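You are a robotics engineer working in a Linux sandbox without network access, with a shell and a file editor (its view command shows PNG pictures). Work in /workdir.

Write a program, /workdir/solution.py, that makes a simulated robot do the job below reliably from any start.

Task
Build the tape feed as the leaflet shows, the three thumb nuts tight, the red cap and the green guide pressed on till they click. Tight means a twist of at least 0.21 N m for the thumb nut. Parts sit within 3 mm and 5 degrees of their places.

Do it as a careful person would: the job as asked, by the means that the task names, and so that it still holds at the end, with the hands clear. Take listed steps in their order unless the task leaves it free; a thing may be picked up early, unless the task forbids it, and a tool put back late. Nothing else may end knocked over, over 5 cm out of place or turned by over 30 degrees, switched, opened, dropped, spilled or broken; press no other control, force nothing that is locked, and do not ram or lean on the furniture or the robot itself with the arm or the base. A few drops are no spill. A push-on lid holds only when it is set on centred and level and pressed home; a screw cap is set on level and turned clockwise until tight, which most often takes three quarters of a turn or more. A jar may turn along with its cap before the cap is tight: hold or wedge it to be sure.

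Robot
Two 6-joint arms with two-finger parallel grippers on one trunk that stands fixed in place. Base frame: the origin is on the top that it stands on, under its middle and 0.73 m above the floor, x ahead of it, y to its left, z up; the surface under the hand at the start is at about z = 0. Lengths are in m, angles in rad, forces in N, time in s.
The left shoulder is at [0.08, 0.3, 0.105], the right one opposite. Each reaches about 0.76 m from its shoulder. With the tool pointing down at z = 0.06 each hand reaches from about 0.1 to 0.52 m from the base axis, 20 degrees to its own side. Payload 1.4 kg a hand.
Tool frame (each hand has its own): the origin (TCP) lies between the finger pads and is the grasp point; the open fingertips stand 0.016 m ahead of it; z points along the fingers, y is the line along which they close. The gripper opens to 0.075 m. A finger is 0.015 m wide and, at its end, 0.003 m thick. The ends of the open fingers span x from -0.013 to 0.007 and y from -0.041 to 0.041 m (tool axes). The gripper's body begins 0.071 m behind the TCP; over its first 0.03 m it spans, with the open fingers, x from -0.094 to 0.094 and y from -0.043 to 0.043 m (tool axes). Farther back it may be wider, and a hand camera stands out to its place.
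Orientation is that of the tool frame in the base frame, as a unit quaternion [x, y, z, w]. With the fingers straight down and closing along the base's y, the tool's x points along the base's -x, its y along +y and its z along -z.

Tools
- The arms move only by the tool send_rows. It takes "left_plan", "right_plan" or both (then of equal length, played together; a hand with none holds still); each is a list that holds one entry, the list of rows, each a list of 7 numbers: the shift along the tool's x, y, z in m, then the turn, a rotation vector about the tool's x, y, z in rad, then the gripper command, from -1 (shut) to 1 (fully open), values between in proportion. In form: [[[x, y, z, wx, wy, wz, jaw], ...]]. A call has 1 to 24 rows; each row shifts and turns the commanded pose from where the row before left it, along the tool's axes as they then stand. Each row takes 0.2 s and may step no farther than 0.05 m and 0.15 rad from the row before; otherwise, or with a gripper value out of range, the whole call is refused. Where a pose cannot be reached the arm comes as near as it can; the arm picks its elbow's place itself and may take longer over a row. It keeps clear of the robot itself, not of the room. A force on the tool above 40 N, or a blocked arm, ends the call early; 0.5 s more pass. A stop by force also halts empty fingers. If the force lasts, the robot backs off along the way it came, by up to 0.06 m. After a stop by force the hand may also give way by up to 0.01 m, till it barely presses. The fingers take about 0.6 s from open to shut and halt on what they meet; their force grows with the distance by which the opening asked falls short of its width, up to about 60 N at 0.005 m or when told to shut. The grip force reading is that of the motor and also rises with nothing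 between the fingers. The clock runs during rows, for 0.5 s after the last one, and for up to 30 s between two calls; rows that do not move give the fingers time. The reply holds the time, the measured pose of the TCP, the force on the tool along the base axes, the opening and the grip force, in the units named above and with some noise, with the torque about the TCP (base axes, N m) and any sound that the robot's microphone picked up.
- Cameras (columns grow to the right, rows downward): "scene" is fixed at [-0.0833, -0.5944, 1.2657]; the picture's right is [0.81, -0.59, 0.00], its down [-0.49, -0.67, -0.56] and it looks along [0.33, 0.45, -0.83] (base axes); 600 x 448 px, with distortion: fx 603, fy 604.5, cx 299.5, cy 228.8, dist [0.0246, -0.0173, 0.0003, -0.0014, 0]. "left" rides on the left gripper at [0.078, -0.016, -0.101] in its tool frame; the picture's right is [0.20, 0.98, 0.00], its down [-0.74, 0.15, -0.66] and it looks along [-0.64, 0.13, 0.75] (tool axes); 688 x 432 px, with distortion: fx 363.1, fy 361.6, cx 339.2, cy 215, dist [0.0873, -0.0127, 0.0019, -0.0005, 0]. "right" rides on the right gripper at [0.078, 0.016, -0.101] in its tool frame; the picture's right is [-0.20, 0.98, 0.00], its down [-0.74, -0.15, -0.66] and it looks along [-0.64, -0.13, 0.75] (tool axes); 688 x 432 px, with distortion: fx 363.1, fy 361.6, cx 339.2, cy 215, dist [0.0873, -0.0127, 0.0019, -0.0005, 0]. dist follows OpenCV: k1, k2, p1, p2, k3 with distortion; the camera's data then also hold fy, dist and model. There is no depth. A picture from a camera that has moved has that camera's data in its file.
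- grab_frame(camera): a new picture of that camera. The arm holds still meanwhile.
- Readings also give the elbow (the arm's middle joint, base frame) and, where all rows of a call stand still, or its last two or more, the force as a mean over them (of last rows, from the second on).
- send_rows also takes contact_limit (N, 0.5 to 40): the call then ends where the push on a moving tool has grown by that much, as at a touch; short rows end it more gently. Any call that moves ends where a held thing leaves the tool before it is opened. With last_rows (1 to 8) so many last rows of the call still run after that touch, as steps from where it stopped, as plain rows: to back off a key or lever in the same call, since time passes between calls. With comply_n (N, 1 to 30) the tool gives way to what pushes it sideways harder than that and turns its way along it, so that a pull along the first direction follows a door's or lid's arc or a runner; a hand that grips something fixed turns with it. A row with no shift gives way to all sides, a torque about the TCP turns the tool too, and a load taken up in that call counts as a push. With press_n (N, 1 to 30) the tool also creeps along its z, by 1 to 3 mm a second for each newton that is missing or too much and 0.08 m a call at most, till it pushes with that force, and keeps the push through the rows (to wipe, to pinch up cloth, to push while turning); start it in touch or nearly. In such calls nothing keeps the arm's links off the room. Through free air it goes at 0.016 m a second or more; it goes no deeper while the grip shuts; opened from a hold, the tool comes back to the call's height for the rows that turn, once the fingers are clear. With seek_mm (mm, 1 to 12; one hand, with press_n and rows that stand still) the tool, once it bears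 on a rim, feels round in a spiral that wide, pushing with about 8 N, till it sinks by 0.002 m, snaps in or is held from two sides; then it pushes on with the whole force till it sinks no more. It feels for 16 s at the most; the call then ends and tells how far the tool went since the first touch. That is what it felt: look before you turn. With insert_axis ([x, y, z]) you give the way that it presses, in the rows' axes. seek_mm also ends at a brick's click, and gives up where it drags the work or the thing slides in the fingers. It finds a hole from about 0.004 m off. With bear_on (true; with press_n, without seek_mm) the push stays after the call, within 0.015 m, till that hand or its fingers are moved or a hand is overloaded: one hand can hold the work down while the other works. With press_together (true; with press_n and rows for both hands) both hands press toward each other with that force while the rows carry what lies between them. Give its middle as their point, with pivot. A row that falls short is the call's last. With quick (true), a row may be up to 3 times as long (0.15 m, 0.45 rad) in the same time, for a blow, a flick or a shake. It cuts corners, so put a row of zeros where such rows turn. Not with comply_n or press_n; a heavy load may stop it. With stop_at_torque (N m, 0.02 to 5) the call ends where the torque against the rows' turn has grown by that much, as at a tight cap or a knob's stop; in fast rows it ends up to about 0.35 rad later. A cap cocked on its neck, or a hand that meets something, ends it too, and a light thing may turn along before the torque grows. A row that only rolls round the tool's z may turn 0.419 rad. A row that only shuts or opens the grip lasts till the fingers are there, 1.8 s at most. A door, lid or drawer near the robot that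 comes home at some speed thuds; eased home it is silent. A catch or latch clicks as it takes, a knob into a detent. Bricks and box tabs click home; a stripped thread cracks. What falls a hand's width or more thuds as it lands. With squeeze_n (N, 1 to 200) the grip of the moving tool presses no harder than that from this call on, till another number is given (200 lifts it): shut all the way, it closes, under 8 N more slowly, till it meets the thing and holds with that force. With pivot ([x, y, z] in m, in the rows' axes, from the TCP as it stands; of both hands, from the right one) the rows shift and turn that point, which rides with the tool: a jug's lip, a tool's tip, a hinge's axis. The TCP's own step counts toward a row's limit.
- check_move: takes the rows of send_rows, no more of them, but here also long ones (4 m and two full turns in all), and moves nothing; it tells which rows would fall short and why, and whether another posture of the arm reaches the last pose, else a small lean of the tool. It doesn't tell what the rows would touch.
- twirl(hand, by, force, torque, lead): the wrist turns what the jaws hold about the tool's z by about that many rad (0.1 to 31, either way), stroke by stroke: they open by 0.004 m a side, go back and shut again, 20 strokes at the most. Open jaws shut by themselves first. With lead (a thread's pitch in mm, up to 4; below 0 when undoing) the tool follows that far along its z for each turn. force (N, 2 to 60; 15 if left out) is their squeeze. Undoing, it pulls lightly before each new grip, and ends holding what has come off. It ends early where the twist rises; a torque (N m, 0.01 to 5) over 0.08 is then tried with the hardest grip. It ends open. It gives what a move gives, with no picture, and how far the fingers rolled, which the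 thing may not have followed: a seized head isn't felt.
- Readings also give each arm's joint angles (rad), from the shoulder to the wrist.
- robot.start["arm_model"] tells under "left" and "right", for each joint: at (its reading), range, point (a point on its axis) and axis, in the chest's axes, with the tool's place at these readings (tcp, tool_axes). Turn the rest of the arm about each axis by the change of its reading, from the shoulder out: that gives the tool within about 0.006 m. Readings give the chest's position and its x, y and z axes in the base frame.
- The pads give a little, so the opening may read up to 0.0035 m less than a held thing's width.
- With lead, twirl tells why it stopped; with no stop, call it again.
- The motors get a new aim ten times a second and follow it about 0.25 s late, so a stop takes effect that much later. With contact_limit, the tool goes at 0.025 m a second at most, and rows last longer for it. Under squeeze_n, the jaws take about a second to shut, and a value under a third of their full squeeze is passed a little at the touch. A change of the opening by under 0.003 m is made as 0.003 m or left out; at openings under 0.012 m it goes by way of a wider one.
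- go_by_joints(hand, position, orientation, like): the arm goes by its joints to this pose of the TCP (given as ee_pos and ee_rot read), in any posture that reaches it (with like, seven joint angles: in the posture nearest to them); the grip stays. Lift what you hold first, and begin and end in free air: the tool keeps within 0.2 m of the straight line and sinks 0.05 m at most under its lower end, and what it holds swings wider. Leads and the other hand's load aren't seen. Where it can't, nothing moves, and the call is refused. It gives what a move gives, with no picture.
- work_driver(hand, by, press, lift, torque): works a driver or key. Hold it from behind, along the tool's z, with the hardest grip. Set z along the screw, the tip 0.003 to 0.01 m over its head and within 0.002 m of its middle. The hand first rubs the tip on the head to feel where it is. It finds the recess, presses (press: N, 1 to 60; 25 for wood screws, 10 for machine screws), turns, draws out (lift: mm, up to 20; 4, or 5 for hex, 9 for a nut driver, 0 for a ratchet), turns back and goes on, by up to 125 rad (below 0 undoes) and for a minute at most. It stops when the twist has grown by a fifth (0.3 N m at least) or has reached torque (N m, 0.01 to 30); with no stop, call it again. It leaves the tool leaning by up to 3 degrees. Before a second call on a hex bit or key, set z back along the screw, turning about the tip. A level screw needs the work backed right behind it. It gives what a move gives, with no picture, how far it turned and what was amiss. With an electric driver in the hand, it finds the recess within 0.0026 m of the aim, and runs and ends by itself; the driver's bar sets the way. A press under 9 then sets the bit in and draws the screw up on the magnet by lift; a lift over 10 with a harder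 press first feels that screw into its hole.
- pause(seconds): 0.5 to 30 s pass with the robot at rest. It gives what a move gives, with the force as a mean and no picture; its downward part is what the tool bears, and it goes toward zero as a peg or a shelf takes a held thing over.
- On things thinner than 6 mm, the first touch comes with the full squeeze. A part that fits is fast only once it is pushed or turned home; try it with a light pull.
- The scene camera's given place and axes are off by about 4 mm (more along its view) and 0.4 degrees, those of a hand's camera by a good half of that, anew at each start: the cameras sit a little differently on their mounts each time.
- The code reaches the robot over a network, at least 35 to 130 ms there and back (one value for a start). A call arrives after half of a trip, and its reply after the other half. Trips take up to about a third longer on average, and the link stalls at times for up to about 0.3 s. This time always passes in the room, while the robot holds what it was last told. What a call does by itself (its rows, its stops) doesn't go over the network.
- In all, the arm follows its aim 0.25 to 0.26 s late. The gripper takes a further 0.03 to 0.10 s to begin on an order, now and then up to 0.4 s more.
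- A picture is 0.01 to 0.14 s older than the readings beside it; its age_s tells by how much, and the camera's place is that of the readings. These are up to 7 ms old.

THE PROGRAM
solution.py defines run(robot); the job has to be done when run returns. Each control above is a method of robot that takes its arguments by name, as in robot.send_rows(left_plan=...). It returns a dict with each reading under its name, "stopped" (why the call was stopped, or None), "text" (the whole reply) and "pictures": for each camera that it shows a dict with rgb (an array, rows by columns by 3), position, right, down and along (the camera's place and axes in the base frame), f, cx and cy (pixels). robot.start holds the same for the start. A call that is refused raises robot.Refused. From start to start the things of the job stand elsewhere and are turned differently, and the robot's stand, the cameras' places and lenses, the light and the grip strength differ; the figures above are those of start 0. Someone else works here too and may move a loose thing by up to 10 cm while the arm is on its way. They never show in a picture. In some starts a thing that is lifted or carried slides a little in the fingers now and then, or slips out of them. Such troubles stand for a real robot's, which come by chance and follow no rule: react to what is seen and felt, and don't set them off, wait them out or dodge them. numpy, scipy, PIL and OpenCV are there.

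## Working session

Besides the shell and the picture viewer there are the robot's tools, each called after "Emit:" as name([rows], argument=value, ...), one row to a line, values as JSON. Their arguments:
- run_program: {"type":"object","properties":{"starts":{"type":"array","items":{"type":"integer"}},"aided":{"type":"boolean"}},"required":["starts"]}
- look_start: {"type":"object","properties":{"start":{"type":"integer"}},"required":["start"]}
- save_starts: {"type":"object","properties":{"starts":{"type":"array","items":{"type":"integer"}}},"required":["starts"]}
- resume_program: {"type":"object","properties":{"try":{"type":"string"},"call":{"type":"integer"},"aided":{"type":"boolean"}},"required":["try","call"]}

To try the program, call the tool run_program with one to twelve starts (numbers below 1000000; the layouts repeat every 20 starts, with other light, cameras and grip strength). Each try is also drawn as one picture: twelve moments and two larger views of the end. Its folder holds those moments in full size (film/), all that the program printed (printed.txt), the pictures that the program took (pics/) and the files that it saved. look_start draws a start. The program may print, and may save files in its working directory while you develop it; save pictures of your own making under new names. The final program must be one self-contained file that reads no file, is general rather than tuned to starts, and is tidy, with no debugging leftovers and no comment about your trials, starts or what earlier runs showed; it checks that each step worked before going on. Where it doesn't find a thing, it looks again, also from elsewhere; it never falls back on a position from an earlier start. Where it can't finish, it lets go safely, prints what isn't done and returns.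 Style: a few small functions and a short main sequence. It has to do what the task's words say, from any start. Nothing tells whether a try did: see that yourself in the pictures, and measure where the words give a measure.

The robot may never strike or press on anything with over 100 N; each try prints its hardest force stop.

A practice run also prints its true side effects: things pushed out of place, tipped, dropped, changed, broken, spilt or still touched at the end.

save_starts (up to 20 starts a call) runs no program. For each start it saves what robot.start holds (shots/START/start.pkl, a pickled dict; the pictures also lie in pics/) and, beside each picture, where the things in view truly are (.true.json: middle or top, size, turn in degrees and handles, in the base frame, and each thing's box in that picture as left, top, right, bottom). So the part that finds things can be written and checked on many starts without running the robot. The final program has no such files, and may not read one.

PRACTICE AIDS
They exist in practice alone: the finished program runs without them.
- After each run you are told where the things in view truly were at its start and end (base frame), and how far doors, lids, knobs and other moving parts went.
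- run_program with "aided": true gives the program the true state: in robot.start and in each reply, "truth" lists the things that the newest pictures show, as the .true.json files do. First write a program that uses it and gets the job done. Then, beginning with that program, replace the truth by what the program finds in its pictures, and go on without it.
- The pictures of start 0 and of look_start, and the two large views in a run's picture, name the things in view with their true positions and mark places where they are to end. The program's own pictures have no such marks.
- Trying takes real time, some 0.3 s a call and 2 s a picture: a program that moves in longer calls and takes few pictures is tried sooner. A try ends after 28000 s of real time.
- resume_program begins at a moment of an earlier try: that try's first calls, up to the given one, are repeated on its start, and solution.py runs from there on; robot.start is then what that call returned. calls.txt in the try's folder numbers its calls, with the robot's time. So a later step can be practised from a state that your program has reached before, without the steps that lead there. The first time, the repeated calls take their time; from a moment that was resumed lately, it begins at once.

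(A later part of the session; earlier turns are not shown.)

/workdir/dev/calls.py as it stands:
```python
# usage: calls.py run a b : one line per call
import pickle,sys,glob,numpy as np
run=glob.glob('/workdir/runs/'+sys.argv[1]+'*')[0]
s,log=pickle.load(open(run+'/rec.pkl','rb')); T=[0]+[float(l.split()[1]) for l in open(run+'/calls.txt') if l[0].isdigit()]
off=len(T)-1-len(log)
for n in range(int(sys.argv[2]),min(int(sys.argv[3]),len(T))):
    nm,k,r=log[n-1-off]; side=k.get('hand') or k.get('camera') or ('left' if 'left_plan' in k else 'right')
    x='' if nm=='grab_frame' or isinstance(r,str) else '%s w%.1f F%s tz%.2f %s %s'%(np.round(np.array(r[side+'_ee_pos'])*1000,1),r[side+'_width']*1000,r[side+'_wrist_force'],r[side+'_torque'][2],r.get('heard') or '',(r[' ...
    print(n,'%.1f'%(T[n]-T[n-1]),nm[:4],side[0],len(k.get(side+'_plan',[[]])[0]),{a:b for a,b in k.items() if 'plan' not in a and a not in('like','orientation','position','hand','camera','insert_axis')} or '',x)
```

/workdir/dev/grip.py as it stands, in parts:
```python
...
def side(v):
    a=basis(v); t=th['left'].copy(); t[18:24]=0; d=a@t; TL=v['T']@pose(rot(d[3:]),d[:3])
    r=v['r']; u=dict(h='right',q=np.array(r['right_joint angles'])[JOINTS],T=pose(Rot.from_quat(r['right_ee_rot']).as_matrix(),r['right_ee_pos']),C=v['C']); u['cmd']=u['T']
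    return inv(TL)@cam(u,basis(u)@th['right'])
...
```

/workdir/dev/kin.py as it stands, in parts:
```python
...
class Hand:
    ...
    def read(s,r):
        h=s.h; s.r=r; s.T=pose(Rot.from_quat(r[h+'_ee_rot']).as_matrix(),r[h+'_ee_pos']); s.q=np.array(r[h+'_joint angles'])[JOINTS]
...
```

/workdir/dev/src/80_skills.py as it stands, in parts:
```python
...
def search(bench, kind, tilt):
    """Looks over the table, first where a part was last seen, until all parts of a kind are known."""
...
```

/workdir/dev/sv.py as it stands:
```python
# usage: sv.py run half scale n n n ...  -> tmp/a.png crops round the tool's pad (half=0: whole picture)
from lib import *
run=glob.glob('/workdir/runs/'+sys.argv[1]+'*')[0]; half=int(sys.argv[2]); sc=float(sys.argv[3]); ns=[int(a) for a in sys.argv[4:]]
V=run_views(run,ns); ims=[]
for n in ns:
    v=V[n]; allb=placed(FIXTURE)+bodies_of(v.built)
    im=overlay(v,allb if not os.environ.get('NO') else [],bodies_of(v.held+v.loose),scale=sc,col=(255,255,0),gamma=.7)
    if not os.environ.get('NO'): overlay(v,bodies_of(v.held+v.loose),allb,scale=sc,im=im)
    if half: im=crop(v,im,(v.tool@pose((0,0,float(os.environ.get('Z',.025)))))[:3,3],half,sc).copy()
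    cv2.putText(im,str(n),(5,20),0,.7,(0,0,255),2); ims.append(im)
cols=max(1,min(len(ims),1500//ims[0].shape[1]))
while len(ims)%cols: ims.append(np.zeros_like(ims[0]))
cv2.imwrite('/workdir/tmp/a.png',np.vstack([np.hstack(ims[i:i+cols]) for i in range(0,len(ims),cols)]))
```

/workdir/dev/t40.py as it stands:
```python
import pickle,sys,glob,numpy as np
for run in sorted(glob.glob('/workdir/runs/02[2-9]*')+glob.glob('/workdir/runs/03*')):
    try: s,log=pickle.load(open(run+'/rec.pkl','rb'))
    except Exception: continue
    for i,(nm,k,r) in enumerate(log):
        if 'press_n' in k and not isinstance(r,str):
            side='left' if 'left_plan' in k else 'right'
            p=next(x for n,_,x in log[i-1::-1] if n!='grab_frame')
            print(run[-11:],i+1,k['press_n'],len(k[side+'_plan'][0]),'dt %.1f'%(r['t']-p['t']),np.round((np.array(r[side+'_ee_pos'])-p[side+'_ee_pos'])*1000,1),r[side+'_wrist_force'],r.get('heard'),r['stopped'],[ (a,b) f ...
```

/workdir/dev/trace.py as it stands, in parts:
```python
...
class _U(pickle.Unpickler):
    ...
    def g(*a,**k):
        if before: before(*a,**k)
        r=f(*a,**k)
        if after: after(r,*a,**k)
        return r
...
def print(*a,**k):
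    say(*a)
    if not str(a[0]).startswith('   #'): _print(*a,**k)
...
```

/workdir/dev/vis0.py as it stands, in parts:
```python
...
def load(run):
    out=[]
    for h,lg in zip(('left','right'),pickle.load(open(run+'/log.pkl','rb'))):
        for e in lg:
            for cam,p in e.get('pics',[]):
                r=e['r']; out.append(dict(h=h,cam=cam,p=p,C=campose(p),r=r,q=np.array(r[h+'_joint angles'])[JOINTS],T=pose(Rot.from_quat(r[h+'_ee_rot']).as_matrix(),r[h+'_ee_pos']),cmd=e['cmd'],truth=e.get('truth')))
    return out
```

```bash
cd /workdir; cat tmp/rand1.txt | grep -v "moves" | cut -c1-200; grep -c moves tmp/rand1.txt; for s in 87 92 97 94; do echo "== $s"; grep  "thread\|tight\|twist_home\|stopped\|Trying\|MOUNTED" runs/027_start$s/log.txt | cut -c1-150 | sed 's/; the commanded pose is now the measured one//'; done
```

```text
2 red cap         9.4 r yaw   0 lean 23 lift 1.6 op 32 sl0.48 | yaw 120 lean 23 lift 1.6 op 23 sl0.61 SPARE [ -70. -200.] 90
9 red cap        11.1 r yaw  73 lean 38 lift 2.1 op 32 sl0.63 | yaw 120 lean 38 lift 2.1 op 23 sl0.51 SPARE [ -70. -200.] 90
13 red cap         9.8 r yaw -61 lean 15 lift 3.5 op 26 sl0.58 | yaw 120 lean  0 lift 0.0 op 23 sl0.59 SPARE [ -70. -200.] 90
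14 NO PLAN green guide [(array([ -99., -424.,   11.]), 96)]
49 red cap         9.7 r yaw -91 lean 23 lift 0.0 op 32 sl0.14 | yaw 120 lean 23 lift 1.6 op 23 sl0.59 SPARE [ -70. -200.] 90
53 green guide    11.9 r yaw -59 lean 31 lift 4.4 op 42 sl0.57 | yaw -30 lean 30 lift 0.0 op 33 sl0.30 SPARE [ -50. -220.] 90
57 red cap         9.0 r yaw -88 lean 15 lift 0.0 op 32 sl0.20 | yaw  -0 lean 15 lift 0.0 op 23 sl0.30 SPARE [ -30. -240.] 90
60 red cap         9.7 r yaw 104 lean 15 lift 3.5 op 26 sl0.55 | yaw  60 lean  0 lift 0.0 op 23 sl0.52 SPARE [ -70. -200.] 90
60
== 87
  #347 thread True
   #352 send_rows {'stopped': 'stopped in row 5 (left hand): the torque grew by the amount asked'}
  #361 twist_home False [0.05, 0.04, 0.04, 0.06, 0.03, 0.07]
   #365 send_rows {'stopped': 'stopped in row 5 (left hand): the torque grew by the amount asked'}
  #374 twist_home False [0.01, 0.05, 0.06, 0.08, 0.03, 0.06]
   #378 send_rows {'stopped': 'stopped in row 5 (left hand): the torque grew by the amount asked'}
  #387 twist_home False [0.07, 0.07, 0.06, 0.05, 0.05, 0.04]
   #391 send_rows {'stopped': 'stopped in row 5 (left hand): the torque grew by the amount asked'}
  #400 twist_home False [0.1, 0.05, 0.02, 0.08, 0.07, 0.03]
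   #407 send_rows {'stopped': 'stopped in row 5 (left hand): the torque grew by the amount asked'}
  #416 twist_home False [0.09, 0.06, 0.05, 0.04, 0.07, 0.06]
  #428 twist_home True [0.3, 0.56]
  #428 tight True 0.56
  #449 thread True
   #451 send_rows {'stopped': 'stopped in row 5 (left hand): the torque grew by the amount asked'}
  #460 twist_home False [0.07, 0.08, 0.05, 0.0, 0.02, 0.09]
   #464 send_rows {'stopped': 'stopped in row 5 (left hand): the torque grew by the amount asked'}
  #473 twist_home False [0.03, 0.02, 0.06, 0.05, 0.07, 0.04]
   #480 send_rows {'stopped': 'stopped in row 5 (left hand): the torque grew by the amount asked'}
  #489 twist_home False [0.06, 0.05, 0.06, 0.03, 0.02, 0.03]
   #493 send_rows {'stopped': 'stopped in row 5 (left hand): the torque grew by the amount asked'}
  #502 twist_home False [0.01, 0.05, 0.06, 0.07, 0.01, 0.01]
   #506 send_rows {'stopped': 'stopped in row 7 (left hand): the torque grew by the amount asked'}
  #515 twist_home False [0.05, 0.04, 0.03, 0.07, 0.05, 0.06]
   #519 send_rows {'stopped': 'stopped in row 5 (left hand): the torque grew by the amount asked'}
  #528 twist_home False [0.05, 0.07, 0.05, 0.03, 0.03, 0.06]
   #532 send_rows {'stopped': 'stopped in row 5 (left hand): the torque grew by the amount asked'}
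  #541 twist_home False [0.02, 0.06, 0.03, 0.08, 0.01, 0.03]
   #545 send_rows {'stopped': 'stopped in row 5 (left hand): the torque grew by the amount asked'}
  #554 twist_home False [0.05, 0.07, 0.04, 0.02, 0.05, 0.1]
   #555 send_rows {'stopped': 'stopped in row 6 (left hand): the torque grew by the amount asked'}
  #556 tight False 0.03
Trying anew: the thumb nut is not home.
  #579 thread True
   #649 send_rows {'stopped': 'stopped in row 4 (right hand): the torque grew by the amount asked'}
  #658 twist_home False [0.06, 0.01, 0.09, 0.05, 0.04, 0.07]
   #695 send_rows {'stopped': 'stopped in row 4 (right hand): the torque grew by the amount asked'}
  #704 twist_home False [0.02, 0.07, 0.08, 0.07, 0.05, 0.04]
   #707 send_rows {'stopped': 'stopped in row 8 (right hand): the torque grew by the amount asked'}
  #716 twist_home False [0.04, 0.07, 0.04, 0.05, 0.02, 0.04]
   #723 send_rows {'stopped': 'stopped in row 10 (right hand): the torque grew by the amount asked'}
  #732 twist_home False [0.0, 0.07, 0.05, 0.05, 0.0, 0.04]
   #741 send_rows {'stopped': 'stopped in row 5 (right hand): the torque grew by the amount asked'}
  #750 twist_home False [0.0, -0.01, -0.01, -0.01, 0.04, 0.02]
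   #765 send_rows {'stopped': 'stopped in row 6 (right hand): the torque grew by the amount asked'}
  #774 twist_home False [0.07, 0.03, 0.0, -0.04, 0.02, 0.06]
   #777 send_rows {'stopped': 'stopped in row 4 (right hand): the torque grew by the amount asked'}
  #786 twist_home False [-0.03, 0.05, 0.06, 0.06, 0.05, -0.01]
  #804 twist_home True [0.19, 0.31, 0.32, 0.36, 0.43]
  #804 tight True 0.43
#808 t1753 wall3317 thumb nut cost 0.7 left at [ 0. 22.] yaw -60 lean 8 lift 0.0 op 45 sl 0.38 | at [ 0. 22.] yaw -60 lean 8 lift 0.0 op 45 sl 0.38  M
== 92
   #132 send_rows {'stopped': 'stopped in row 4 (left hand): the held thing left the tool'}
Trying anew: stopped in row 4 (left hand): the held thing left the tool.
Trying anew: the platter is not in the fingers.
   #317 send_rows {'stopped': 'stopped in row 6 (right hand): the held thing left the tool'}
Trying anew: stopped in row 6 (right hand): the held thing left the tool.
Trying anew: the bridge is not in the fingers.
  #367 thread True
   #369 send_rows {'stopped': 'stopped in row 5 (left hand): the torque grew by the amount asked'}
  #378 twist_home False [0.04, 0.03, 0.08, 0.05, 0.07, 0.05]
   #404 send_rows {'stopped': 'stopped in row 7 (left hand): the held thing left the tool'}
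Trying anew: the thumb nut is not home.
  #426 thread True
   #428 send_rows {'stopped': 'stopped in row 5 (left hand): the torque grew by the amount asked'}
  #437 twist_home False [0.05, 0.04, 0.02, 0.07, 0.06, 0.03]
   #441 send_rows {'stopped': 'stopped in row 5 (left hand): the torque grew by the amount asked'}
  #450 twist_home False [0.0, 0.05, 0.04, 0.09, 0.04, 0.06]
   #454 send_rows {'stopped': 'stopped in row 5 (left hand): the torque grew by the amount asked'}
  #463 twist_home False [0.06, 0.04, 0.08, 0.04, -0.02, 0.07]
   #476 send_rows {'stopped': 'stopped in row 11 (left hand): the torque grew by the amount asked'}
  #485 twist_home False [0.06, 0.07, 0.05, 0.05, 0.08, 0.09]
   #489 send_rows {'stopped': 'stopped in row 5 (left hand): the torque grew by the amount asked'}
  #498 twist_home False [0.02, 0.06, 0.05, 0.03, 0.04, 0.09]
   #502 send_rows {'stopped': 'stopped in row 5 (left hand): the torque grew by the amount asked'}
  #512 twist_home True [0.16, 0.17, 0.16, 0.35, 0.3, 0.29, 0.39]
  #512 tight True 0.39
  #536 thread True
   #538 send_rows {'stopped': 'stopped in row 5 (right hand): the torque grew by the amount asked'}
  #547 twist_home False [0.02, 0.07, 0.01, 0.03, 0.06, 0.04]
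   #551 send_rows {'stopped': 'stopped in row 6 (right hand): the torque grew by the amount asked'}
  #560 twist_home False [0.01, 0.02, 0.0, 0.03, 0.03, 0.0]
   #564 send_rows {'stopped': 'stopped in row 5 (right hand): the torque grew by the amount asked'}
  #573 twist_home False [0.0, 0.07, 0.03, 0.0, 0.01, 0.0]
   #577 send_rows {'stopped': 'stopped in row 5 (right hand): the torque grew by the amount asked'}
  #586 twist_home False [0.03, 0.01, 0.05, 0.03, 0.04, 0.05]
   #596 send_rows {'stopped': 'stopped in row 6 (right hand): the torque grew by the amount asked'}
  #605 twist_home False [0.04, 0.02, 0.06, 0.07, 0.04, 0.04]
   #609 send_rows {'stopped': 'stopped in row 5 (right hand): the torque grew by the amount asked'}
  #618 twist_home False [0.06, 0.07, 0.08, 0.07, 0.06, 0.1]
   #619 send_rows {'stopped': 'stopped in row 10 (right hand): the torque grew by the amount asked'}
  #628 twist_home False [0.03, 0.05, 0.08, 0.06, 0.01, 0.05]
   #629 send_rows {'stopped': 'stopped in row 19 (right hand): the torque grew by the amount asked'}
  #638 twist_home False [0.03, 0.09, 0.08, 0.04, 0.08, 0.06]
   #639 send_rows {'stopped': 'stopped in row 13 (right hand): the torque grew by the amount asked'}
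  #648 twist_home True [0.17, 0.22, 0.22, 0.26, 0.3, 0.4]
  #648 tight True 0.4
#652 t1378 wall2471 thumb nut cost 0.9 left at [  0. 108.] yaw 90 lean 0 lift 0.0 op 45 sl 0.23 | at [  0. 108.] yaw 90 lean 0 lift 0.0 op 45 sl 0.23 
  #668 twist_home True [0.23, 0.37, 0.33, 0.29, 0.39]
  #668 tight True 0.39
== 97
  #340 thread True
   #366 send_rows {'stopped': 'stopped in row 20 (left hand): the torque grew by the amount asked'}
  #392 twist_home True [0.08, 0.04, 0.1, 0.14, 0.1, 0.15, 0.14, 0.13, 0.17, 0.15, 0.18, 0.21, 0.21, 0.2, 0.22, 0.27, 0.29, 0.31, 0.36, 0.31, 0.37, 0.3
  #392 tight True 0.36
  #416 thread True
   #418 send_rows {'stopped': 'stopped in row 6 (left hand): the torque grew by the amount asked'}
  #427 twist_home False [0.07, 0.08, 0.03, 0.05, 0.05, 0.0]
   #437 send_rows {'stopped': 'stopped in row 11 (left hand): the torque grew by the amount asked'}
  #446 twist_home False [0.04, 0.03, 0.05, 0.04, 0.06, 0.05]
   #453 send_rows {'stopped': 'stopped in row 10 (left hand): the torque grew by the amount asked'}
  #462 twist_home False [0.02, 0.07, 0.06, 0.07, 0.08, 0.04]
   #469 send_rows {'stopped': 'stopped in row 11 (left hand): the torque grew by the amount asked'}
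  #478 twist_home False [0.03, 0.05, 0.05, 0.03, 0.03, 0.03]
   #482 send_rows {'stopped': 'stopped in row 17 (left hand): the held thing left the tool'}
Trying anew: the thumb nut is not home.
  #508 thread True
   #535 send_rows {'stopped': 'stopped in row 14 (right hand): the held thing left the tool'}
Trying anew: the thumb nut is not home.
#540 t1256 wall2050 thumb nut cost 0.5 left at [-0. 22.] yaw 75 lean 7 lift 0.0 op 45 sl 0.32 | at [ 0. 22.] yaw 75 lean 7 lift 0.0 op 45 sl 0.33  MOU
  #552 twist_home True [0.31, 0.45]
  #552 tight True 0.45
#556 t1284 wall2088 thumb nut cost 0.6 right at [  -1. -118.] yaw 75 lean 9 lift 0.0 op 45 sl 0.33 | at [   0. -118.] yaw 75 lean 8 lift 0.0 op 45 sl 
  #570 twist_home True [0.23, 0.39]
  #570 tight True 0.39
Trying anew: the green guide is not home.
#638 t1451 wall2321 green guide cost 1.0 left at [   0. -152.] yaw -91 lean 15 lift 0.0 op 42 sl 0.47 | at [   0. -152.] yaw -90 lean 15 lift 0.0 op 4
== 94
Trying anew: the reel is not home.
#163 t294 wall301 reel cost 0.6 left at [ -4. 108.] yaw 60 lean 7 lift 0.6 op 40 sl 0.49 | at [  0. 108.] yaw 45 lean 8 lift 0.0 op 31 sl 0.53  MOUNTE
  #396 thread True
   #422 send_rows {'stopped': 'stopped in row 7 (left hand): the torque grew by the amount asked'}
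  #431 twist_home False [0.05, 0.06, 0.03, -0.01, 0.02, 0.04]
   #432 send_rows {'stopped': 'stopped in row 16 (left hand): the torque grew by the amount asked'}
  #448 twist_home True [0.14, 0.21, 0.23, 0.28, 0.23, 0.28, 0.26, 0.25, 0.25, 0.29, 0.34, 0.36, 0.39]
  #448 tight True 0.39
  #471 thread True
   #476 send_rows {'stopped': 'stopped in row 24 (left hand): the torque grew by the amount asked'}
  #485 twist_home False [0.06, 0.06, 0.03, 0.06, 0.04, 0.08]
   #489 send_rows {'stopped': 'stopped in row 9 (left hand): the torque grew by the amount asked'}
  #498 twist_home False [0.03, 0.02, 0.01, 0.02, 0.08, 0.05]
   #502 send_rows {'stopped': 'stopped in row 8 (left hand): the torque grew by the amount asked'}
  #511 twist_home False [0.03, 0.07, 0.05, 0.02, 0.05, 0.04]
   #518 send_rows {'stopped': 'stopped in row 6 (left hand): the torque grew by the amount asked'}
  #527 twist_home False [0.05, 0.02, 0.02, 0.06, 0.05, 0.04]
   #535 send_rows {'stopped': 'stopped in row 3 (left hand): the held thing left the tool'}
Trying anew: the thumb nut is not home.
  #560 thread True
   #571 send_rows {'stopped': 'stopped in row 9 (left hand): the torque grew by the amount asked'}
  #580 twist_home False [0.05, 0.05, 0.07, 0.06, 0.04, 0.01]
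   #587 send_rows {'stopped': 'stopped in row 5 (left hand): the torque grew by the amount asked'}
  #596 twist_home False [0.02, 0.06, 0.06, 0.03, 0.06, 0.07]
   #600 send_rows {'stopped': 'stopped in row 5 (left hand): the torque grew by the amount asked'}
  #609 twist_home False [0.05, 0.05, 0.08, 0.02, 0.11, 0.08]
   #610 send_rows {'stopped': 'stopped in row 3 (left hand): the torque grew by the amount asked'}
  #619 twist_home False [0.04, 0.07, 0.06, 0.06, 0.06, 0.09]
   #626 send_rows {'stopped': 'stopped in row 24 (left hand): the held thing left the tool'}
Trying anew: the thumb nut is not home.
#631 t1400 wall2259 thumb nut cost 0.6 left at [-0. 22.] yaw 60 lean 1 lift 0.0 op 45 sl 0.32 | at [ 0. 22.] yaw 60 lean 0 lift 0.0 op 45 sl 0.33  MOU
  #642 twist_home True [0.28, 0.47]
  #642 tight True 0.47
#646 t1425 wall2288 thumb nut cost 0.4 left at [  -0. -118.] yaw 60 lean 7 lift 0.0 op 45 sl 0.33 | at [   0. -118.] yaw 60 lean 7 lift 0.0 op 45 sl 0
  #661 twist_home True [0.16, 0.31, 0.28, 0.22, 0.28, 0.36, 0.45]
  #661 tight True 0.45
Trying anew: the red cap is not home.
#736 t1614 wall2595 red cap cost 1.1 left at [-12. -48.] yaw 75 lean 0 lift 2.1 op 32 sl 0.26 | at [-11. -48.] yaw 75 lean 0 lift 2.1 op 32 sl 0.26  M
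Trying anew: the red cap is not home.
#753 t1652 wall2664 red cap cost 1.0 left at [-11. -48.] yaw 15 lean 0 lift 0.0 op 32 sl 0.33 | at [-11. -48.] yaw 15 lean 0 lift 0.0 op 32 sl 0.34  M
```

```bash
cd /workdir/dev; export OMP_NUM_THREADS=1 OPENBLAS_NUM_THREADS=1; cat > t45.py <<'E'
# total clockwise angle per nut
import pickle,sys,glob,re,numpy as np
from scipy.spatial.transform import Rotation as R
for run in sorted(sum((glob.glob('/workdir/runs/'+p+'*') for p in sys.argv[1:]),[])):
    s,log=pickle.load(open(run+'/rec.pkl','rb')); txt=open(run+'/log.txt').read().split('\n'); out=[]
    for j,l in enumerate(txt):
        m=re.match(r'  #(\d+) thread True',l)
        if not m: continue
        a=int(m[1]); e=next((x for x in txt[j:] if ' tight ' in x or 'left the tool' in x),None)
        if not e: continue
        b=int(re.search(r'#(\d+)',e)[1]); side='left' if 'left_plan' in log[a-1][1] else 'right'; tot=0; prev=None; g=[]
        for nm,k,r in log[a-1:b]:
            if isinstance(r,str) or nm=='grab_frame': continue
            q=r[side+'_joint angles']; M=R.from_quat(r[side+'_ee_rot']).as_matrix(); y=np.arctan2(M[1,0],M[0,0])
            if prev and r[side+'_width']<.031:
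                d=(prev[0]-y+np.pi)%(2*np.pi)-np.pi; dq=prev[1]-q[6]; d+=2*np.pi*round((dq-d)/2/np.pi); tot+=d; g.append(r[side+'_grip_force'])
            prev=y,q[6]
        i=next(x for x in txt[j::-1] if x.startswith('#')); low=next(x for x in txt[j::-1] if 'lower to' in x)
        out.append('%s %s %.1f %s g%.0f z%s'%(side[0],re.findall(r'at \[(.*?)\]',i)[1].split()[-1],tot,'OK' if 'True' in e else 'left' if 'left the' in e else 'no',max(g),re.search(r'\[(.*?)\]',low)[1].split()[-1]))
    print(run[-11:],' | '.join(out))
E
python3 t45.py 022 024 026 027
```

```text
022_start43 l -118. 34.6 OK g50 z3.7 | l 108. 34.5 OK g50 z5.3 | l 22. 37.1 OK g50 z3.1
022_start45 l 108. 34.8 OK g58 z4.5
022_start74 l 108. 35.2 OK g56 z4.6 | l 22. 45.3 OK g56 z4.3 | l -118. 34.5 OK g55 z3.8
022_start78 l 108. 35.2 OK g58 z4.5 | l 22. 35.0 OK g58 z4.5 | l -118. 45.3 left g44 z4.2
024_start62 l 108. 34.8 OK g60 z5.1 | l 22. 34.6 OK g60 z4.5 | r -118. -22.0 OK g60 z5.8
024_start64 l 108. 34.4 no g53 z4.4 | l 22. 23.4 no g54 z4.3 | l -118. 34.4 OK g53 z3.7
024_start66 l 108. 34.7 OK g53 z4.5 | l 22. 34.7 no g53 z5.4 | r -118. 37.9 OK g52 z4.3
024_start67 
024_start68 l 108. 35.0 OK g58 z4.4 | l 22. 36.3 OK g59 z4. | l -118. 34.4 OK g58 z3.1
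024_start69 l 108. 40.4 left g60 z5.8 | l 22. 34.5 OK g60 z4.4 | r -118. -6.1 no g60 z6.5
024_start70 l 108. 21.6 no g57 z4.8 | l 22. 26.9 no g56 z4.1 | l -118. 36.6 OK g56 z4.3
024_start71 l 108. 34.8 OK g57 z4. | l 22. 34.4 OK g56 z4.1 | l -118. 34.8 OK g56 z4.1
026_start60 
026_start61 l 108. 34.8 OK g55 z4.6 | l 22. 32.4 no g56 z4.7 | l -118. 34.7 OK g56 z4.2
026_start72 l 108. 37.3 left g53 z4.1 | l 22. 22.7 no g54 z4.1 | r -118. -6.3 no g54 z6.
026_start73 l 108. 34.5 OK g57 z5.1 | l 22. 34.6 OK g57 z4.3 | r -118. -21.9 OK g56 z4.7
026_start75 l 108. 34.6 OK g56 z4. | l -118. 34.3 OK g56 z3.8 | l 22. 37.1 OK g56 z4.2
026_start76 l 108. 34.9 OK g61 z4.7 | l 22. 37.1 OK g60 z3.4 | r -118. -22.1 OK g60 z4.2
026_start77 l 108. 34.9 OK g61 z4.6 | l 22. 34.7 OK g60 z4.3 | r -118. -21.7 OK g60 z4.2
026_start79 l 108. 35.3 OK g61 z4.9 | l 22. 36.0 left g46 z3.9 | l -118. 34.5 OK g60 z4.2
027_start80 l 108. 34.8 OK g61 z4.8 | l 22. 34.2 OK g61 z4.9 | l -118. 34.4 OK g61 z5.2
027_start85 l 108. 34.6 OK g58 z4.9 | l 22. 34.3 OK g59 z3.8 | r -118. -15.8 OK g58 z3.3
027_start87 l 108. 37.3 OK g61 z4.8 | l 22. 34.1 no g61 z4.4 | r -118. 38.0 OK g61 z4.4
027_start89 
027_start90 l 108. 34.7 OK g56 z4.4 | l 22. 34.4 OK g57 z4.3 | r -118. 36.6 left g56 z3.7
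027_start92 l 108. 36.4 left g53 z4.6 | l 22. 34.3 OK g54 z4.1 | r -118. -15.8 OK g54 z3.5
027_start94 l 108. 34.7 OK g55 z4.1 | l 22. 35.6 left g56 z3.1 | l -118. 35.5 left g56 z3.9
027_start97 l 108. 34.8 OK g61 z4.7 | l 22. 35.8 left g60 z4. | r -118. -20.6 left g46 z3.9
```

```bash
cd /workdir; echo == 89; grep -n "" runs/027_start89/log.txt | grep -B45 -m1 "no way" | cut -c1-190;  echo == 90;  awk '/thumb nut cost/{f=1} f' runs/027_start90/log.txt | grep -v "twist_home False\|torque grew\|align\|settle" | cut -c1-170 | sed 's/; the commanded pose is now the measured one//' | head -80
```

```text
== 89
153:  #251 align [-0.1 -0.2 -0.2 -0.5  0.4 -0. ] sup 0.82 len 180
154:#251 t475 wall468 guide roller cost 2.4 right at [   8. -441.] yaw -133 lean 45 lift 0.7 op 46 sl 0.53 | at [ 11. -83.] yaw 60 lean 45 lift 0.0 op 37 sl 0.83  
155:  #254 align [-1.6  2.2 -1.2 -3.4 -0.  -0.5] sup 0.66 len 200
156:  close: moved [ 2.4 -0.9 -0.1] score 0.61 lift 0.6 op 46 est-true [-0.1 -0.9  0.8] tilt 90/90
157:     settle x1 [-0.6 -0.9 -0.5] bias [-0.9 -0.1  1.2 -2.1  2.8  0.6]
158:  #257 gripped: w 28.5 hold-nominal [ 0.  -0.3  0.3]
159:   #258 send_rows {'stopped': 'stopped in row 5 (right hand): the held thing left the tool; the commanded pose is now the measured one'}
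160:Trying anew: stopped in row 5 (right hand): the held thing left the tool; the commanded pose is now the measured one.
161:Trying anew: the guide roller is not in the fingers.
162:  #261 PEER [  -3.1 -452.2    0. ] 35
163:  #264 align [-0.8 -0.2 -0.   2.   0.2 -1.9] sup 0.72 len 156
164:#264 t503 wall490 guide roller cost 0.9 right at [   6. -434.] yaw -105 lean 15 lift 0.0 op 46 sl 0.33 | at [ 11. -83.] yaw 30 lean 15 lift 0.0 op 37 sl 0.48  
165:  #267 align [-0.   0.2  0.   0.3 -1.1 -0.6] sup 0.97 len 124
166:  close: moved [-1.   0.4 -0.2] score 0.82 lift 0.0 op 46 est-true [-0.6 -1.6 -0.2] tilt 0/0
167:     settle x1 [ 0.1 -0.1 -0.1] bias [-0.2 -1.4  1.5 -1.1 -0.3  0.1]
168:  #270 gripped: w 28.5 hold-nominal [0.  0.2 0.3]
169:  #274 align [ 0.1  0.4 -0.2 -0.8  0.4 -1.1] sup 0.77 len 3220
170:     in hand [-0.9 -0.1  0.6] [ 0.7  1.2 -0.2] sup 0.72 est-true [0.8 0.3 0.2] tilt 1/2
171:     settle x3 [-0.4 -0.4 -1.2] bias [-0.9 -2.4 -3.7 -1.9  0.2  1.9]
172:  #278 lower to 31.9 [ 0.9 -0.   1.1] F [-0.2, 0.1, -0.7] w 28.5
173:  #279 align [-0.2 -0.8  0.3  1.2  1.5  0.3] sup 0.70 len 3333
174:     in hand [-0.9 -0.2  0.6] [ 0.9  1.4 -0.2] sup 0.68 est-true [ 1.1  0.6 -0.6] tilt 0/1
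175:  #280 lower to 0.0 [-0.4  1.6  1.9] F [-1.9, -1.0, -0.4] w 28.5
176:  #283 align [ 0.2  0.8 -0.1 -0.3  0.4 -0.5] sup 0.68 len 3177
177:  #283 seat [-0.   0.3  1. ] lean 1.4 sup 0.77 est-true [-0.   0.3 -0. ] tilt 1/0
178:#284 t543 wall533 sleeve cost 0.6 left at [ -50. -238.] yaw 45 lean 15 lift 0.1 op 32 sl 0.25 | at [ 0. 22.] yaw 75 lean 15 lift 0.0 op 23 sl 0.35  
179:  #291 align [ 0.2 -0.4  0.5  0.4  0.6 -0.1] sup 0.73 len 574
180:  close: moved [-0.1 -0.3  0.1] score 0.79 lift 0.0 op 32 est-true [ 0.  -0.1  0.3] tilt 0/0
181:     settle x1 [-0.5 -0.3  1. ] bias [-0.1  1.3 -0.9  0.8  1.3 -0.3]
182:  #294 gripped: w 13.6 hold-nominal [-0.4 -0.4 -4.5]
183:  #298 align [-0.2 -0.4 -0.2  0.5 -0.4 -0.9] sup 0.86 len 1523
184:     in hand [-0.2  0.  -0.9] [-0.   0.2  0. ] sup 0.72 est-true [0.3 0.  0.1] tilt 0/0
185:     settle x3 [-0.8 -0.3 -0.7] bias [-3.9 -1.1 -1.6  0.2  0.1  0.2]
186:  #302 lower to 49.0 [-0.5 -0.7  0.2] F [-0.7, 0.2, -0.1] w 13.6
187:  #303 align [ 0.  -0.   0.  -0.5 -0.  -0.8] sup 0.78 len 1425
188:     in hand [-0.3  0.  -1. ] [-0.1  0.4 -0. ] sup 0.91 est-true [0.7 0.4 0.3] tilt 0/0
189:  #304 lower to 0.0 [0.5 0.9 1.5] F [-0.2, 0.9, 0.2] w 13.6
190:  #307 align [-0.1 -0.2 -0.2 -0.5  0.  -0.4] sup 0.74 len 1224
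191:  #307 seat [-0.5 -0.1  1.1] lean 0.1 sup 0.77 est-true [ 0.5 -0.1  1.1] tilt 0/0
192:  #308 PEER [-17.   53.7  28.8] 0
193:  #311 align [-0.1  0.2  0.1 -0.7 -0.2  0.9] sup 0.79 len 2118
194:  #311 PEER [-195.  -421.3    7.8] 0
195:  #312 align [-0.  -0.   0.  -0.  -0.2  0.5] sup 0.81 len 2117
196:  #312 PEER [-194.8 -464.6    7.8] 0
197:  #313 align [-0.  -0.  -0.   0.1 -0.   0.2] sup 0.80 len 2120
198:Trying anew: there is no way to the sleeve.
== 90
#321 t617 wall609 thumb nut cost 0.6 left at [ 106. -123.] yaw 75 lean 0 lift 0.0 op 45 sl 0.20 | at [  0. 108.] yaw 90 lean 0 lift 0.0 op 36 sl 0.29  
  close: moved [ 0.  -0.5 -0.2] score 0.88 lift 0.0 op 45 est-true [ 0.3  0.9 -0.4] tilt 0/0
  #331 gripped: w 27.3 hold-nominal [ 0.1  0.3 -0.8]
     in hand [ 1.1  0.  -0.1] [-0.  -0.5  0. ] sup 0.67 est-true [-0.1  0.8  0.2] tilt 1/1
  #338 lower to 3.3 [-0.1 -0.5  4.4] F [2.1, 0.5, 5.2] w 27.3
  #339 SPIRAL True [-0.1 -0.3 -2.7]
  #342 thread True
  #422 twist_home True [0.15, 0.28, 0.24, 0.25, 0.28, 0.33, 0.24, 0.32, 0.26, 0.31, 0.33, 0.32, 0.41]
  #422 tight True 0.41
  #425 seat [ 0.1 -0.1  0.7] lean 0.2 sup 0.72 est-true [ 0.1 -0.1  0.7] tilt 0/0
#426 t878 wall1207 thumb nut cost 3.2 right at [ 163. -183.] yaw -76 lean 15 lift 0.0 op 45 sl 0.31 | at [ -70. -200.] yaw -60 lean 15 lift 0.0 op 36 sl 0.33 SPARE 
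  close: moved [1.7 0.2 0.3] score 0.86 lift 0.0 op 45 est-true [2.3 0.4 0.3] tilt 0/0
  #436 gripped: w 27.6 hold-nominal [-0.1  0.5  2.5]
     in hand [0.5 0.  0.1] [ 0.  -0.3 -0. ] sup 0.92 est-true [-0.3  0.4  0.9] tilt 1/0
  #444 lower to 0.0 [ 0.6 -0.7  1. ] F [-1.0, -0.9, -1.6] w 27.6
#446 t924 wall1247 thumb nut cost 0.4 left at [ -70. -200.] yaw 45 lean 0 lift 0.0 op 45 sl 0.33 | at [ 0. 22.] yaw 75 lean 0 lift 0.0 op 36 sl 0.30  
  close: moved [ 0.8 -0.7 -0. ] score 0.91 lift 0.0 op 45 est-true [-0.2  0.3  0.2] tilt 0/0
  #455 gripped: w 27.6 hold-nominal [ 0.1  0.1 -0.1]
   #456 send_rows {'stopped': 'stopped in row 6 (left hand): the held thing left the tool'}
Trying anew: stopped in row 6 (left hand): the held thing left the tool.
Trying anew: the thumb nut is not in the fingers.
  #459 PEER [ -71.8 -198.5    0. ] 0
#462 t956 wall1277 thumb nut cost 0.8 left at [ -71. -198.] yaw -120 lean 0 lift 0.0 op 45 sl 0.31 | at [ 0. 22.] yaw -15 lean 0 lift 0.0 op 36 sl 0.25  
  close: moved [-0.1 -0.1 -0.3] score 0.81 lift 0.0 op 45 est-true [-0.5  0.1 -0.2] tilt 0/0
  #475 gripped: w 27.6 hold-nominal [-0.1 -0.2 -2.5]
   #476 send_rows {'stopped': 'stopped in row 5 (left hand): the held thing left the tool'}
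Trying anew: stopped in row 5 (left hand): the held thing left the tool.
Trying anew: the thumb nut is not in the fingers.
  #479 PEER [ -70.9 -198.6    0. ] 20
#482 t991 wall1310 thumb nut cost 1.2 left at [ -70. -199.] yaw -61 lean 0 lift 0.0 op 45 sl 0.23 | at [ 0. 22.] yaw -30 lean 0 lift 0.0 op 36 sl 0.25  
  close: moved [-0.1  0.5  0. ] score 0.94 lift 0.0 op 45 est-true [-0.4  0.2  0.2] tilt 0/0
  #494 gripped: w 27.6 hold-nominal [-0.5  0.9 -1. ]
     in hand [-0.1  0.1  0.4] [0.1 2.4 0. ] sup 0.78 est-true [ 0.2  0.6 -0. ] tilt 2/1
  #502 lower to 3.0 [-0.9  0.   4.3] F [-1.0, -0.1, 1.9] w 27.6
  #503 SPIRAL True [-0.8  0.1 -2.6]
  #506 thread True
  #561 twist_home True [0.14, 0.22, 0.32, 0.31, 0.37, 0.41]
  #561 tight True 0.41
  #564 seat [0.  0.4 0.4] lean 1.7 sup 0.87 est-true [0.  0.4 0.4] tilt 2/0
#565 t1225 wall1830 thumb nut cost 4.9 left at [-55. 478.] yaw 90 lean 3 lift 0.0 op 45 sl 0.25 | at [-130.  -20.] yaw -15 lean 45 lift 0.0 op 36 sl 0.28 SPARE 
  close: moved [-0.2  1.   0.3] score 0.82 lift 0.0 op 45 est-true [-0.3  0.8  0.7] tilt 42/40
  #571 gripped: w 27.6 hold-nominal [ 0.   2.6 -1.3]
     in hand [-1.5 -0.1  0.8] [-0.4 -1.   0.4] sup 0.62 est-true [-0.2  0.2  0.1] tilt 1/1
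  #578 lower to 0.0 [-0.5  0.2  0.6] F [-0.4, -0.6, 0.9] w 27.6
#580 t1259 wall1866 thumb nut cost 0.7 right at [-130.  -20.] yaw -30 lean 0 lift 0.0 op 45 sl 0.32 | at [   0. -118.] yaw -60 lean 0 lift 0.0 op 36 sl 0.17  
  close: moved [-1.   0.  -0.2] score 0.91 lift 0.0 op 45 est-true [-0.   0.  -0.2] tilt 0/0
  #591 gripped: w 27.3 hold-nominal [-0.6  0.4 -2.4]
   #592 send_rows {'stopped': 'stopped in row 5 (right hand): the held thing left the tool'}
Trying anew: stopped in row 5 (right hand): the held thing left the tool.
Trying anew: the thumb nut is not in the fingers.
  #595 PEER [-131.3  -21.9    0. ] 0
#598 t1298 wall1899 thumb nut cost 0.9 right at [-132.  -23.] yaw 164 lean 0 lift 0.0 op 45 sl 0.33 | at [   0. -118.] yaw 165 lean 0 lift 0.0 op 36 sl 0.16  
  close: moved [-0.6  0.6  0.2] score 0.97 lift 0.0 op 45 est-true [-0.5  1.2 -0. ] tilt 0/0
  #606 gripped: w 27.6 hold-nominal [-1.4  0.4 -3.6]
     in hand [-0.1  0.  -0.9] [-0.2  1.6 -0. ] sup 0.89 est-true [-0.3 -0.  -0.3] tilt 2/1
  #614 lower to 3.0 [ 0.  -0.1  3.7] F [0.9, 0.5, 1.9] w 27.6
  #617 thread True
   #687 send_rows {'stopped': 'stopped in row 14 (right hand): the held thing left the tool'}
  #691 seat [0.1 0.1 0.1] lean 0.2 sup 0.72 est-true [0.1 0.1 0.1] tilt 0/0
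Trying anew: the thumb nut is not home.
#692 t1587 wall2556 thumb nut cost 0.8 right at [   0. -118.] yaw 90 lean 15 lift 0.0 op 45 sl 0.40 | at [   0. -118.] yaw 90 lean 15 lift 0.0 op 45 sl 0.40  MOUNTED
  close: moved [0. 0. 0.] score 0.72 lift 0.0 op 45 est-true [0.1 0.1 0.1] tilt 0/0
Trying anew: the thumb nut is not in the fingers.
  #701 PEER [   0.1 -117.9   74.1] 20
  #704 PEER [ 100. -150.    0.] 20
  #707 PEER [-130. -150.    0.] 20
  #710 PEER [100.  -0.   0.] 20
  #717 PEER [-130.   -0.    0.] 20
  #720 PEER [ 100. -300.    0.] 20
  #727 PEER [-130. -300.    0.] 20
  #730 PEER [100. 150.   0.] 20
  #736 PEER [-130.  150.    0.] 20
  #739 PEER [ 100. -450.    0.] 20
  #744 PEER [-130. -450.    0.] 20
  #747 PEER [100. 300.   0.] 20
  #752 PEER [-130.  300.    0.] 20
  #755 PEER [100. 450.   0.] 20
  #758 PEER [-130.  450.    0.] 20
Trying anew: the thumb nut is not to be seen.
  #761 PEER [   0.1 -117.9   74.1] 0
```

```bash
cd /workdir/dev; export OMP_NUM_THREADS=1 OPENBLAS_NUM_THREADS=1; python3 calls.py 027_start90 692 701; awk '/red cap cost/{f=1} f' ../runs/027_start94/log.txt | cut -c1-170 | tail -52; python3 t40.py | grep 027; awk '/green guide cost/{f=1} f' ../runs/027_start97/log.txt | cut -c1-170 | grep -B16 "not home"
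```

```text
692 1.5 send r 4  [339.8  27.4 127.7] w36.0 F[1.4, 1.7, 0.2] tz0.03  
693 1.2 go_b r 0  [339.8  27.2 127.7] w36.0 F[-0.3, -0.5, 0.2] tz-0.03  
694 5.9 send r 24  [330.9  38.1 138.2] w45.1 F[-0.5, 0.1, -0.6] tz0.01  
695 1.0 send r 2  [330.9  38.1 138.3] w45.1 F[-0.1, 0.0, -0.8] tz-0.02  
696 0.2 grab r 0  
697 2.6 send r 9  [329.1  48.  131.6] w45.1 F[-0.8, 0.1, 0.0] tz-0.01  
698 1.8 send r 6  [328.7  48.   90.9] w45.1 F[-0.6, -0.8, -0.8] tz0.00  
699 1.2 send r 2 {'squeeze_n': 55} [328.5  48.   90.9] w43.7 F[1.6, 2.0, 0.8] tz-0.02  
700 1.7 send r 4  [328.8  47.6  90.4] w50.8 F[-0.2, 1.1, -0.8] tz-0.02  
#689 t1504 wall2425 red cap cost 8.8 right at [ 127. -505.] yaw -93 lean 38 lift 1.4 op 32 sl 0.18 | at [ -10. -280.] yaw 30 lean 7 lift 0.0 op 23 sl 0.38 SPARE 
  #693 align [-1.5 -0.  -0.1  1.1 -1.1 -1.3] sup 1.00 len 80
  close: moved [-0.9 -0.8  0.1] score 0.80 lift 1.4 op 32 true?
     settle x2 [1.1 1.2 0.2] bias [ 0.4 -3.2 -1.2  3.6 -2.7  0.3]
  #697 gripped: w 15.0 hold-nominal [ 0.  -1.8  2. ]
  #701 align [-0.1  0.4 -0.5 -0.9 -0.6 -0.4] sup 0.56 len 1158
     in hand [ 0.2 -0.   1.1] [ 0.  -0.3 -0. ] sup 0.96 true?
     settle x1 [ 0.2 -0.2  0.3] bias [-0.3 -1.6  2.8 -3.1 -0.2 -1.2]
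  #703 lower to 0.0 [-0.1 -0.2  0.1] F [0.8, 0.1, 0.7] w 15.0
#705 t1556 wall2479 red cap cost 2.5 right at [ -10. -280.] yaw 30 lean 52 lift 2.2 op 32 sl 0.26 | at [-11. -48.] yaw 180 lean 38 lift 0.0 op 23 sl 0.22  
  #708 align [-0.8 -0.4 -0.1 -0.1 -1.5  2.2] sup 0.64 len 2814
  close: moved [ 1.9 -2.8  0.2] score 0.85 lift 1.9 op 32 true?
     settle x2 [-0.5  0.1 -0.6] bias [ 2.8 -0.3 -1.  -2.9  1.8  4.1]
  #712 gripped: w 14.6 hold-nominal [-0.  -1.7  1.6]
  #717 align [-0.8 -0.7 -1.1  0.2 -0.1  1. ] sup 0.70 len 4642
     in hand [ 0.4 -0.  -0.6] [0.1 1.1 0.1] sup 0.99 true?
     settle x3 [-1.2 -0.5 -0.9] bias [ 0.6  6.9 -4.1  1.8 -1.3  1.4]
  #721 lower to 1.8 [-0.7 -0.4  1.4] F [0.5, -0.4, 0.2] w 14.6
  #722 align [-0.1 -0.3 -0.3 -0.2  0.   0.3] sup 0.63 len 4278
     in hand [ 0.4 -0.  -0.7] [0.1 1.1 0.1] sup 0.95 true?
  #724 press (28, 12) {} None [-0.7 -0.4 -0.4] F [-0.6, 0.3, 0.1]
  #726 press (28, 24) {} None [-2.6 -0.1 -2. ] F [-0.4, -1.6, -0.7]
  #729 align [ 0.3 -0.1 -0.3 -0.4 -0.3  1.1] sup 0.72 len 4705
  #729 seat [-0.5  0.4 -3.7] lean 0.3 sup 0.75 true?
  #730 PEER [-11. -48.  75.] 10
  #733 align [ 0.2 -1.   0.2  1.4  0.3  0.9] sup 0.77 len 2069
  #733 seat NONE
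  #733 PEER [-11. -48.  75.] 30
  #736 align [ 0.2 -0.3  0.2  0.2  1.1  0.9] sup 0.79 len 2103
  #736 seat NONE
Trying anew: the red cap is not home.
#736 t1614 wall2595 red cap cost 1.1 left at [-12. -48.] yaw 75 lean 0 lift 2.1 op 32 sl 0.26 | at [-11. -48.] yaw 75 lean 0 lift 2.1 op 32 sl 0.26  MOUNTED
  #742 align [-0.2 -0.1 -0.1 -0.9 -0.2 -0.5] sup 0.79 len 1977
  close: moved [0. 0. 0.] score 0.75 lift 2.1 op 32 true?
     settle x1 [0.5 0.2 0.8] bias [ 1.4 -0.4  1.8 -0.6  0.8  3. ]
  #745 gripped: w 14.8 hold-nominal [ 0.1  0.4 -2.2]
  #747 press (28, 12) {} None [-1.1  0.2 -0.9] F [-1.2, 0.1, 3.1]
  #749 press (28, 24) {} None [-0.4  0.2  0.3] F [0.3, 2.5, 6.1]
  #752 align [-0.3 -0.5 -0.2 -0.9  0.1 -1.5] sup 0.77 len 1466
  #752 seat [-0.  -0.1  1.9] lean 0.4 sup 1.00 true?
Trying anew: the red cap is not home.
#753 t1652 wall2664 red cap cost 1.0 left at [-11. -48.] yaw 15 lean 0 lift 0.0 op 32 sl 0.33 | at [-11. -48.] yaw 15 lean 0 lift 0.0 op 32 sl 0.34  MOUNTED
  #756 align [-0.1 -0.2 -0.1 -0.   0.2  1.1] sup 0.71 len 4763
  close: moved [0. 0. 0.] score 1.00 lift 0.0 op 32 true?
     settle x1 [0.3 0.9 0.3] bias [ 2.3  0.7 -0.4 -0.2  1.4  0.9]
  #759 gripped: w 14.6 hold-nominal [-0.4 -0.1  1.4]
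   #760 send_rows {'heard': 'snap'}
  #761 press (28, 12) {} None [-0.8 -0.6 -1.8] F [0.6, 0.7, 1.6]
  #764 align [-0.4 -0.1 -0.4 -0.5  0.1  0.3] sup 0.74 len 4958
  #764 seat [-0.1 -0.1  0.2] lean 0.5 sup 0.99 true?
The tape feed is built.
cpu 152 wall 2700
027_start80 655 28 12 dt 4.3 [-0.7 -1.1 -8.4] [-7.6, -18.1, 24.7] snap None []
027_start80 674 28 12 dt 3.6 [-1.1  0.9 -4.2] [-2.2, -4.1, 20.5] snap None []
027_start85 652 28 12 dt 4.1 [-1.4 -0.4 -8.6] [-7.2, -21.1, 26.2] snap None []
027_start85 672 28 12 dt 3.2 [-1.1  0.  -3.7] [-1.5, -1.4, 22.4] snap None []
027_start92 708 28 12 dt 3.7 [-0.9 -0.3 -7.5] [-8.8, -21.1, 27.1] snap None []
027_start92 734 28 12 dt 3.2 [-1.9 -0.2 -4.1] [-0.4, -1.7, 21.2] snap None []
027_start94 684 28 12 dt 3.8 [-0.8 -0.9 -9.4] [-6.0, -17.7, 24.1] snap None []
027_start94 723 28 12 dt 3.3 [ 0.3 -0.2 -5.8] [-7.5, -4.4, 15.7] None None []
027_start94 725 28 24 dt 5.4 [-1.1  0.4 -6.9] [-7.7, -6.4, 16.5] None None []
027_start94 746 28 12 dt 3.0 [-1.7  0.3 -5.4] [-2.3, 6.3, 26.0] None None []
027_start94 748 28 24 dt 5.4 [-2.1  0.9 -5.7] [-2.7, 7.8, 29.5] None None []
027_start94 760 28 12 dt 3.0 [-1.3 -0.8 -4.5] [1.0, 2.6, 27.5] snap None []
027_start97 607 28 12 dt 3.8 [-0.6 -0.4 -6.2] [-6.9, -15.1, 28.1] None None []
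027_start97 609 28 24 dt 5.4 [-0.3  0.4 -3.9] [-6.7, -8.3, 28.3] None None []
027_start97 633 28 12 dt 3.3 [ 0.   0.  -4.5] [-5.0, -0.9, 20.9] snap None []
027_start97 649 28 12 dt 3.1 [-0.4  0.3 -4.3] [-0.8, 3.2, 20.5] snap None []
#591 t1361 wall2179 green guide cost 2.3 right at [-150.   20.] yaw 170 lean 38 lift 0.0 op 42 sl 0.38 | at [   0. -152.] yaw 90 lean 52 lift 0.0 op 33 sl 0.69  
  #594 align [ 0.4  0.3  0.5 -1.2  0.4 -0.4] sup 0.52 len 556
  close: moved [-0.7 -1.  -0.1] score 0.81 lift 0.1 op 42 true?
     settle x1 [-0.5 -0.1 -3.5] bias [ 0.  -5.5  3.5 -3.1 -2.  -0.2]
  #597 gripped: w 24.6 hold-nominal [-0.  -2.1 -0.4]
  #602 align [ 0.3  0.3  0.3  1.   0.7 -0.5] sup 0.67 len 1760
     in hand [ 1.1 -0.1 -1.2] [-0.6  5.9  0.9] sup 0.51 true?
     settle x1 [-0.3 -0.2 -0.2] bias [ 0.9  1.  -0.1 -1.1  2.9  0.7]
     settle x1 [ 0.1  0.1 -1.3] bias [ 0.9 -0.4 -1.4  1.9  2.6  0.6]
  #605 SPIRAL True [-0.8 -1.1 -7.3]
  #606 align [ 0.1  0.7 -0.2 -1.3  1.4  1.2] sup 0.60 len 1724
     in hand [ 0.2 -0.1 -1. ] [ 0.3 -0.2  1.5] sup 0.48 true?
  #608 press (28, 12) {} None [-0.2 -0.9 -1.3] F [-0.6, 1.0, 0.7]
  #610 press (28, 24) {} None [0.2 0.  0.1] F [0.5, 0.5, 3.6]
  #613 align [ 0.1  0.3  0.1 -0.9  1.   1.1] sup 0.65 len 1779
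  #613 seat [0.3 0.1 2.1] lean 0.5 sup 0.67 true?
Trying anew: the green guide is not home.
```

```bash
cd /workdir/dev; export OMP_NUM_THREADS=1 OPENBLAS_NUM_THREADS=1; python3 - <<'E'
import pickle
s,log=pickle.load(open('/workdir/runs/027_start90/rec.pkl','rb'))
for n in (699,700): print({k:v for k,v in log[n-1][2].items() if k.startswith('right') or k in('t','stopped')})
E
grep -B4 -A1 -m1 "brake ring is not" ../runs/027_start90/log.txt | cut -c1-170; N=$(grep -B4 -m1 "brake ring is not" ../runs/027_start90/log.txt | grep -o "#[0-9]* align" | tr -d '#align ' | tail -1); python3 calls.py 027_start90 $N $((N+7)); Z=.012 python3 sv.py 027_start94 80 2.2 729 733 736 752 764; cp ../tmp/a.png ../tmp/b.png;  python3 sv.py 027_start89 0 1 311; 
```

```text
{'stopped': None, 't': 1600.9, 'right_ee_pos': [0.3285, 0.048, 0.0909], 'right_ee_rot': [0.704, -0.69, -0.096, -0.141], 'right_wrist_force': [1.6, 2.0, 0.8], 'right_mean force': [1.56, 1.58, 0.32], 'right_torque': [-0.07, 0.05, -0.02], 'right_width': 0.0437, 'right_grip_force': 56.0, 'right_joint angles': [0.916, 0.506, 0.0, 1.319, 1.011, 1.415, -0.651], 'right_elbow': [0.15, -0.183, 0.3359], "right joints allow a turn about the tool's z of": [2.793, -1.396]}
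{'stopped': None, 't': 1602.6, 'right_ee_pos': [0.3288, 0.0476, 0.0904], 'right_ee_rot': [0.703, -0.69, -0.096, -0.14], 'right_wrist_force': [-0.2, 1.1, -0.8], 'right_mean force': [-0.2, -0.08, 0.43], 'right_torque': [0.0, -0.03, -0.02], 'right_width': 0.0508, 'right_grip_force': 0.2, 'right_joint angles': [0.915, 0.506, 0.0, 1.321, 1.011, 1.414, -0.651], 'right_elbow': [0.15, -0.183, 0.3359], "right joints allow a turn about the tool's z of": [2.793, -1.396]}
  #100 align [-0.3 -0.2  0.4 -0.8  1.3 -0.1] sup 0.63 len 755
  #103 align [-1.3 -0.2 -1.6  2.7  2.4  2.4] sup 0.63 len 641
  close: moved [-0.3  0.8 -1. ] score 0.95 lift 0.6 op 54 est-true [ 0.3  0.8 -0.8] tilt 0/0
     settle x1 [-0.7  0.4  0.2] bias [ 0.8  1.2 -1.7  0.3  1.2  0.4]
Trying anew: the brake ring is not in the fingers.
  #108 PEER [158.6 176.   14.2] 0
103 0.2 grab l 0  
104 4.2 send l 9  [492.1 321.4  59.8] w53.9 F[0.8, 0.2, -0.7] tz0.00  
105 1.9 send l 6  [492.8 321.3  24.3] w53.9 F[1.9, -0.5, -0.1] tz0.01  
106 3.0 send l 2 {'squeeze_n': 30} [491.8 321.1  25. ] w0.0 F[-0.7, -0.6, -0.1] tz-0.01  
107 1.8 send l 4  [491.7 321.6  24.7] w44.8 F[0.5, -0.9, 1.1] tz0.01  
108 2.1 send l 7  [490.4 322.   65.8] w44.8 F[0.2, -0.1, -0.5] tz-0.02  
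109 1.3 go_b l 0  [489.7 322.1  65.4] w44.8 F[0.5, -1.2, 0.5] tz0.01  
```

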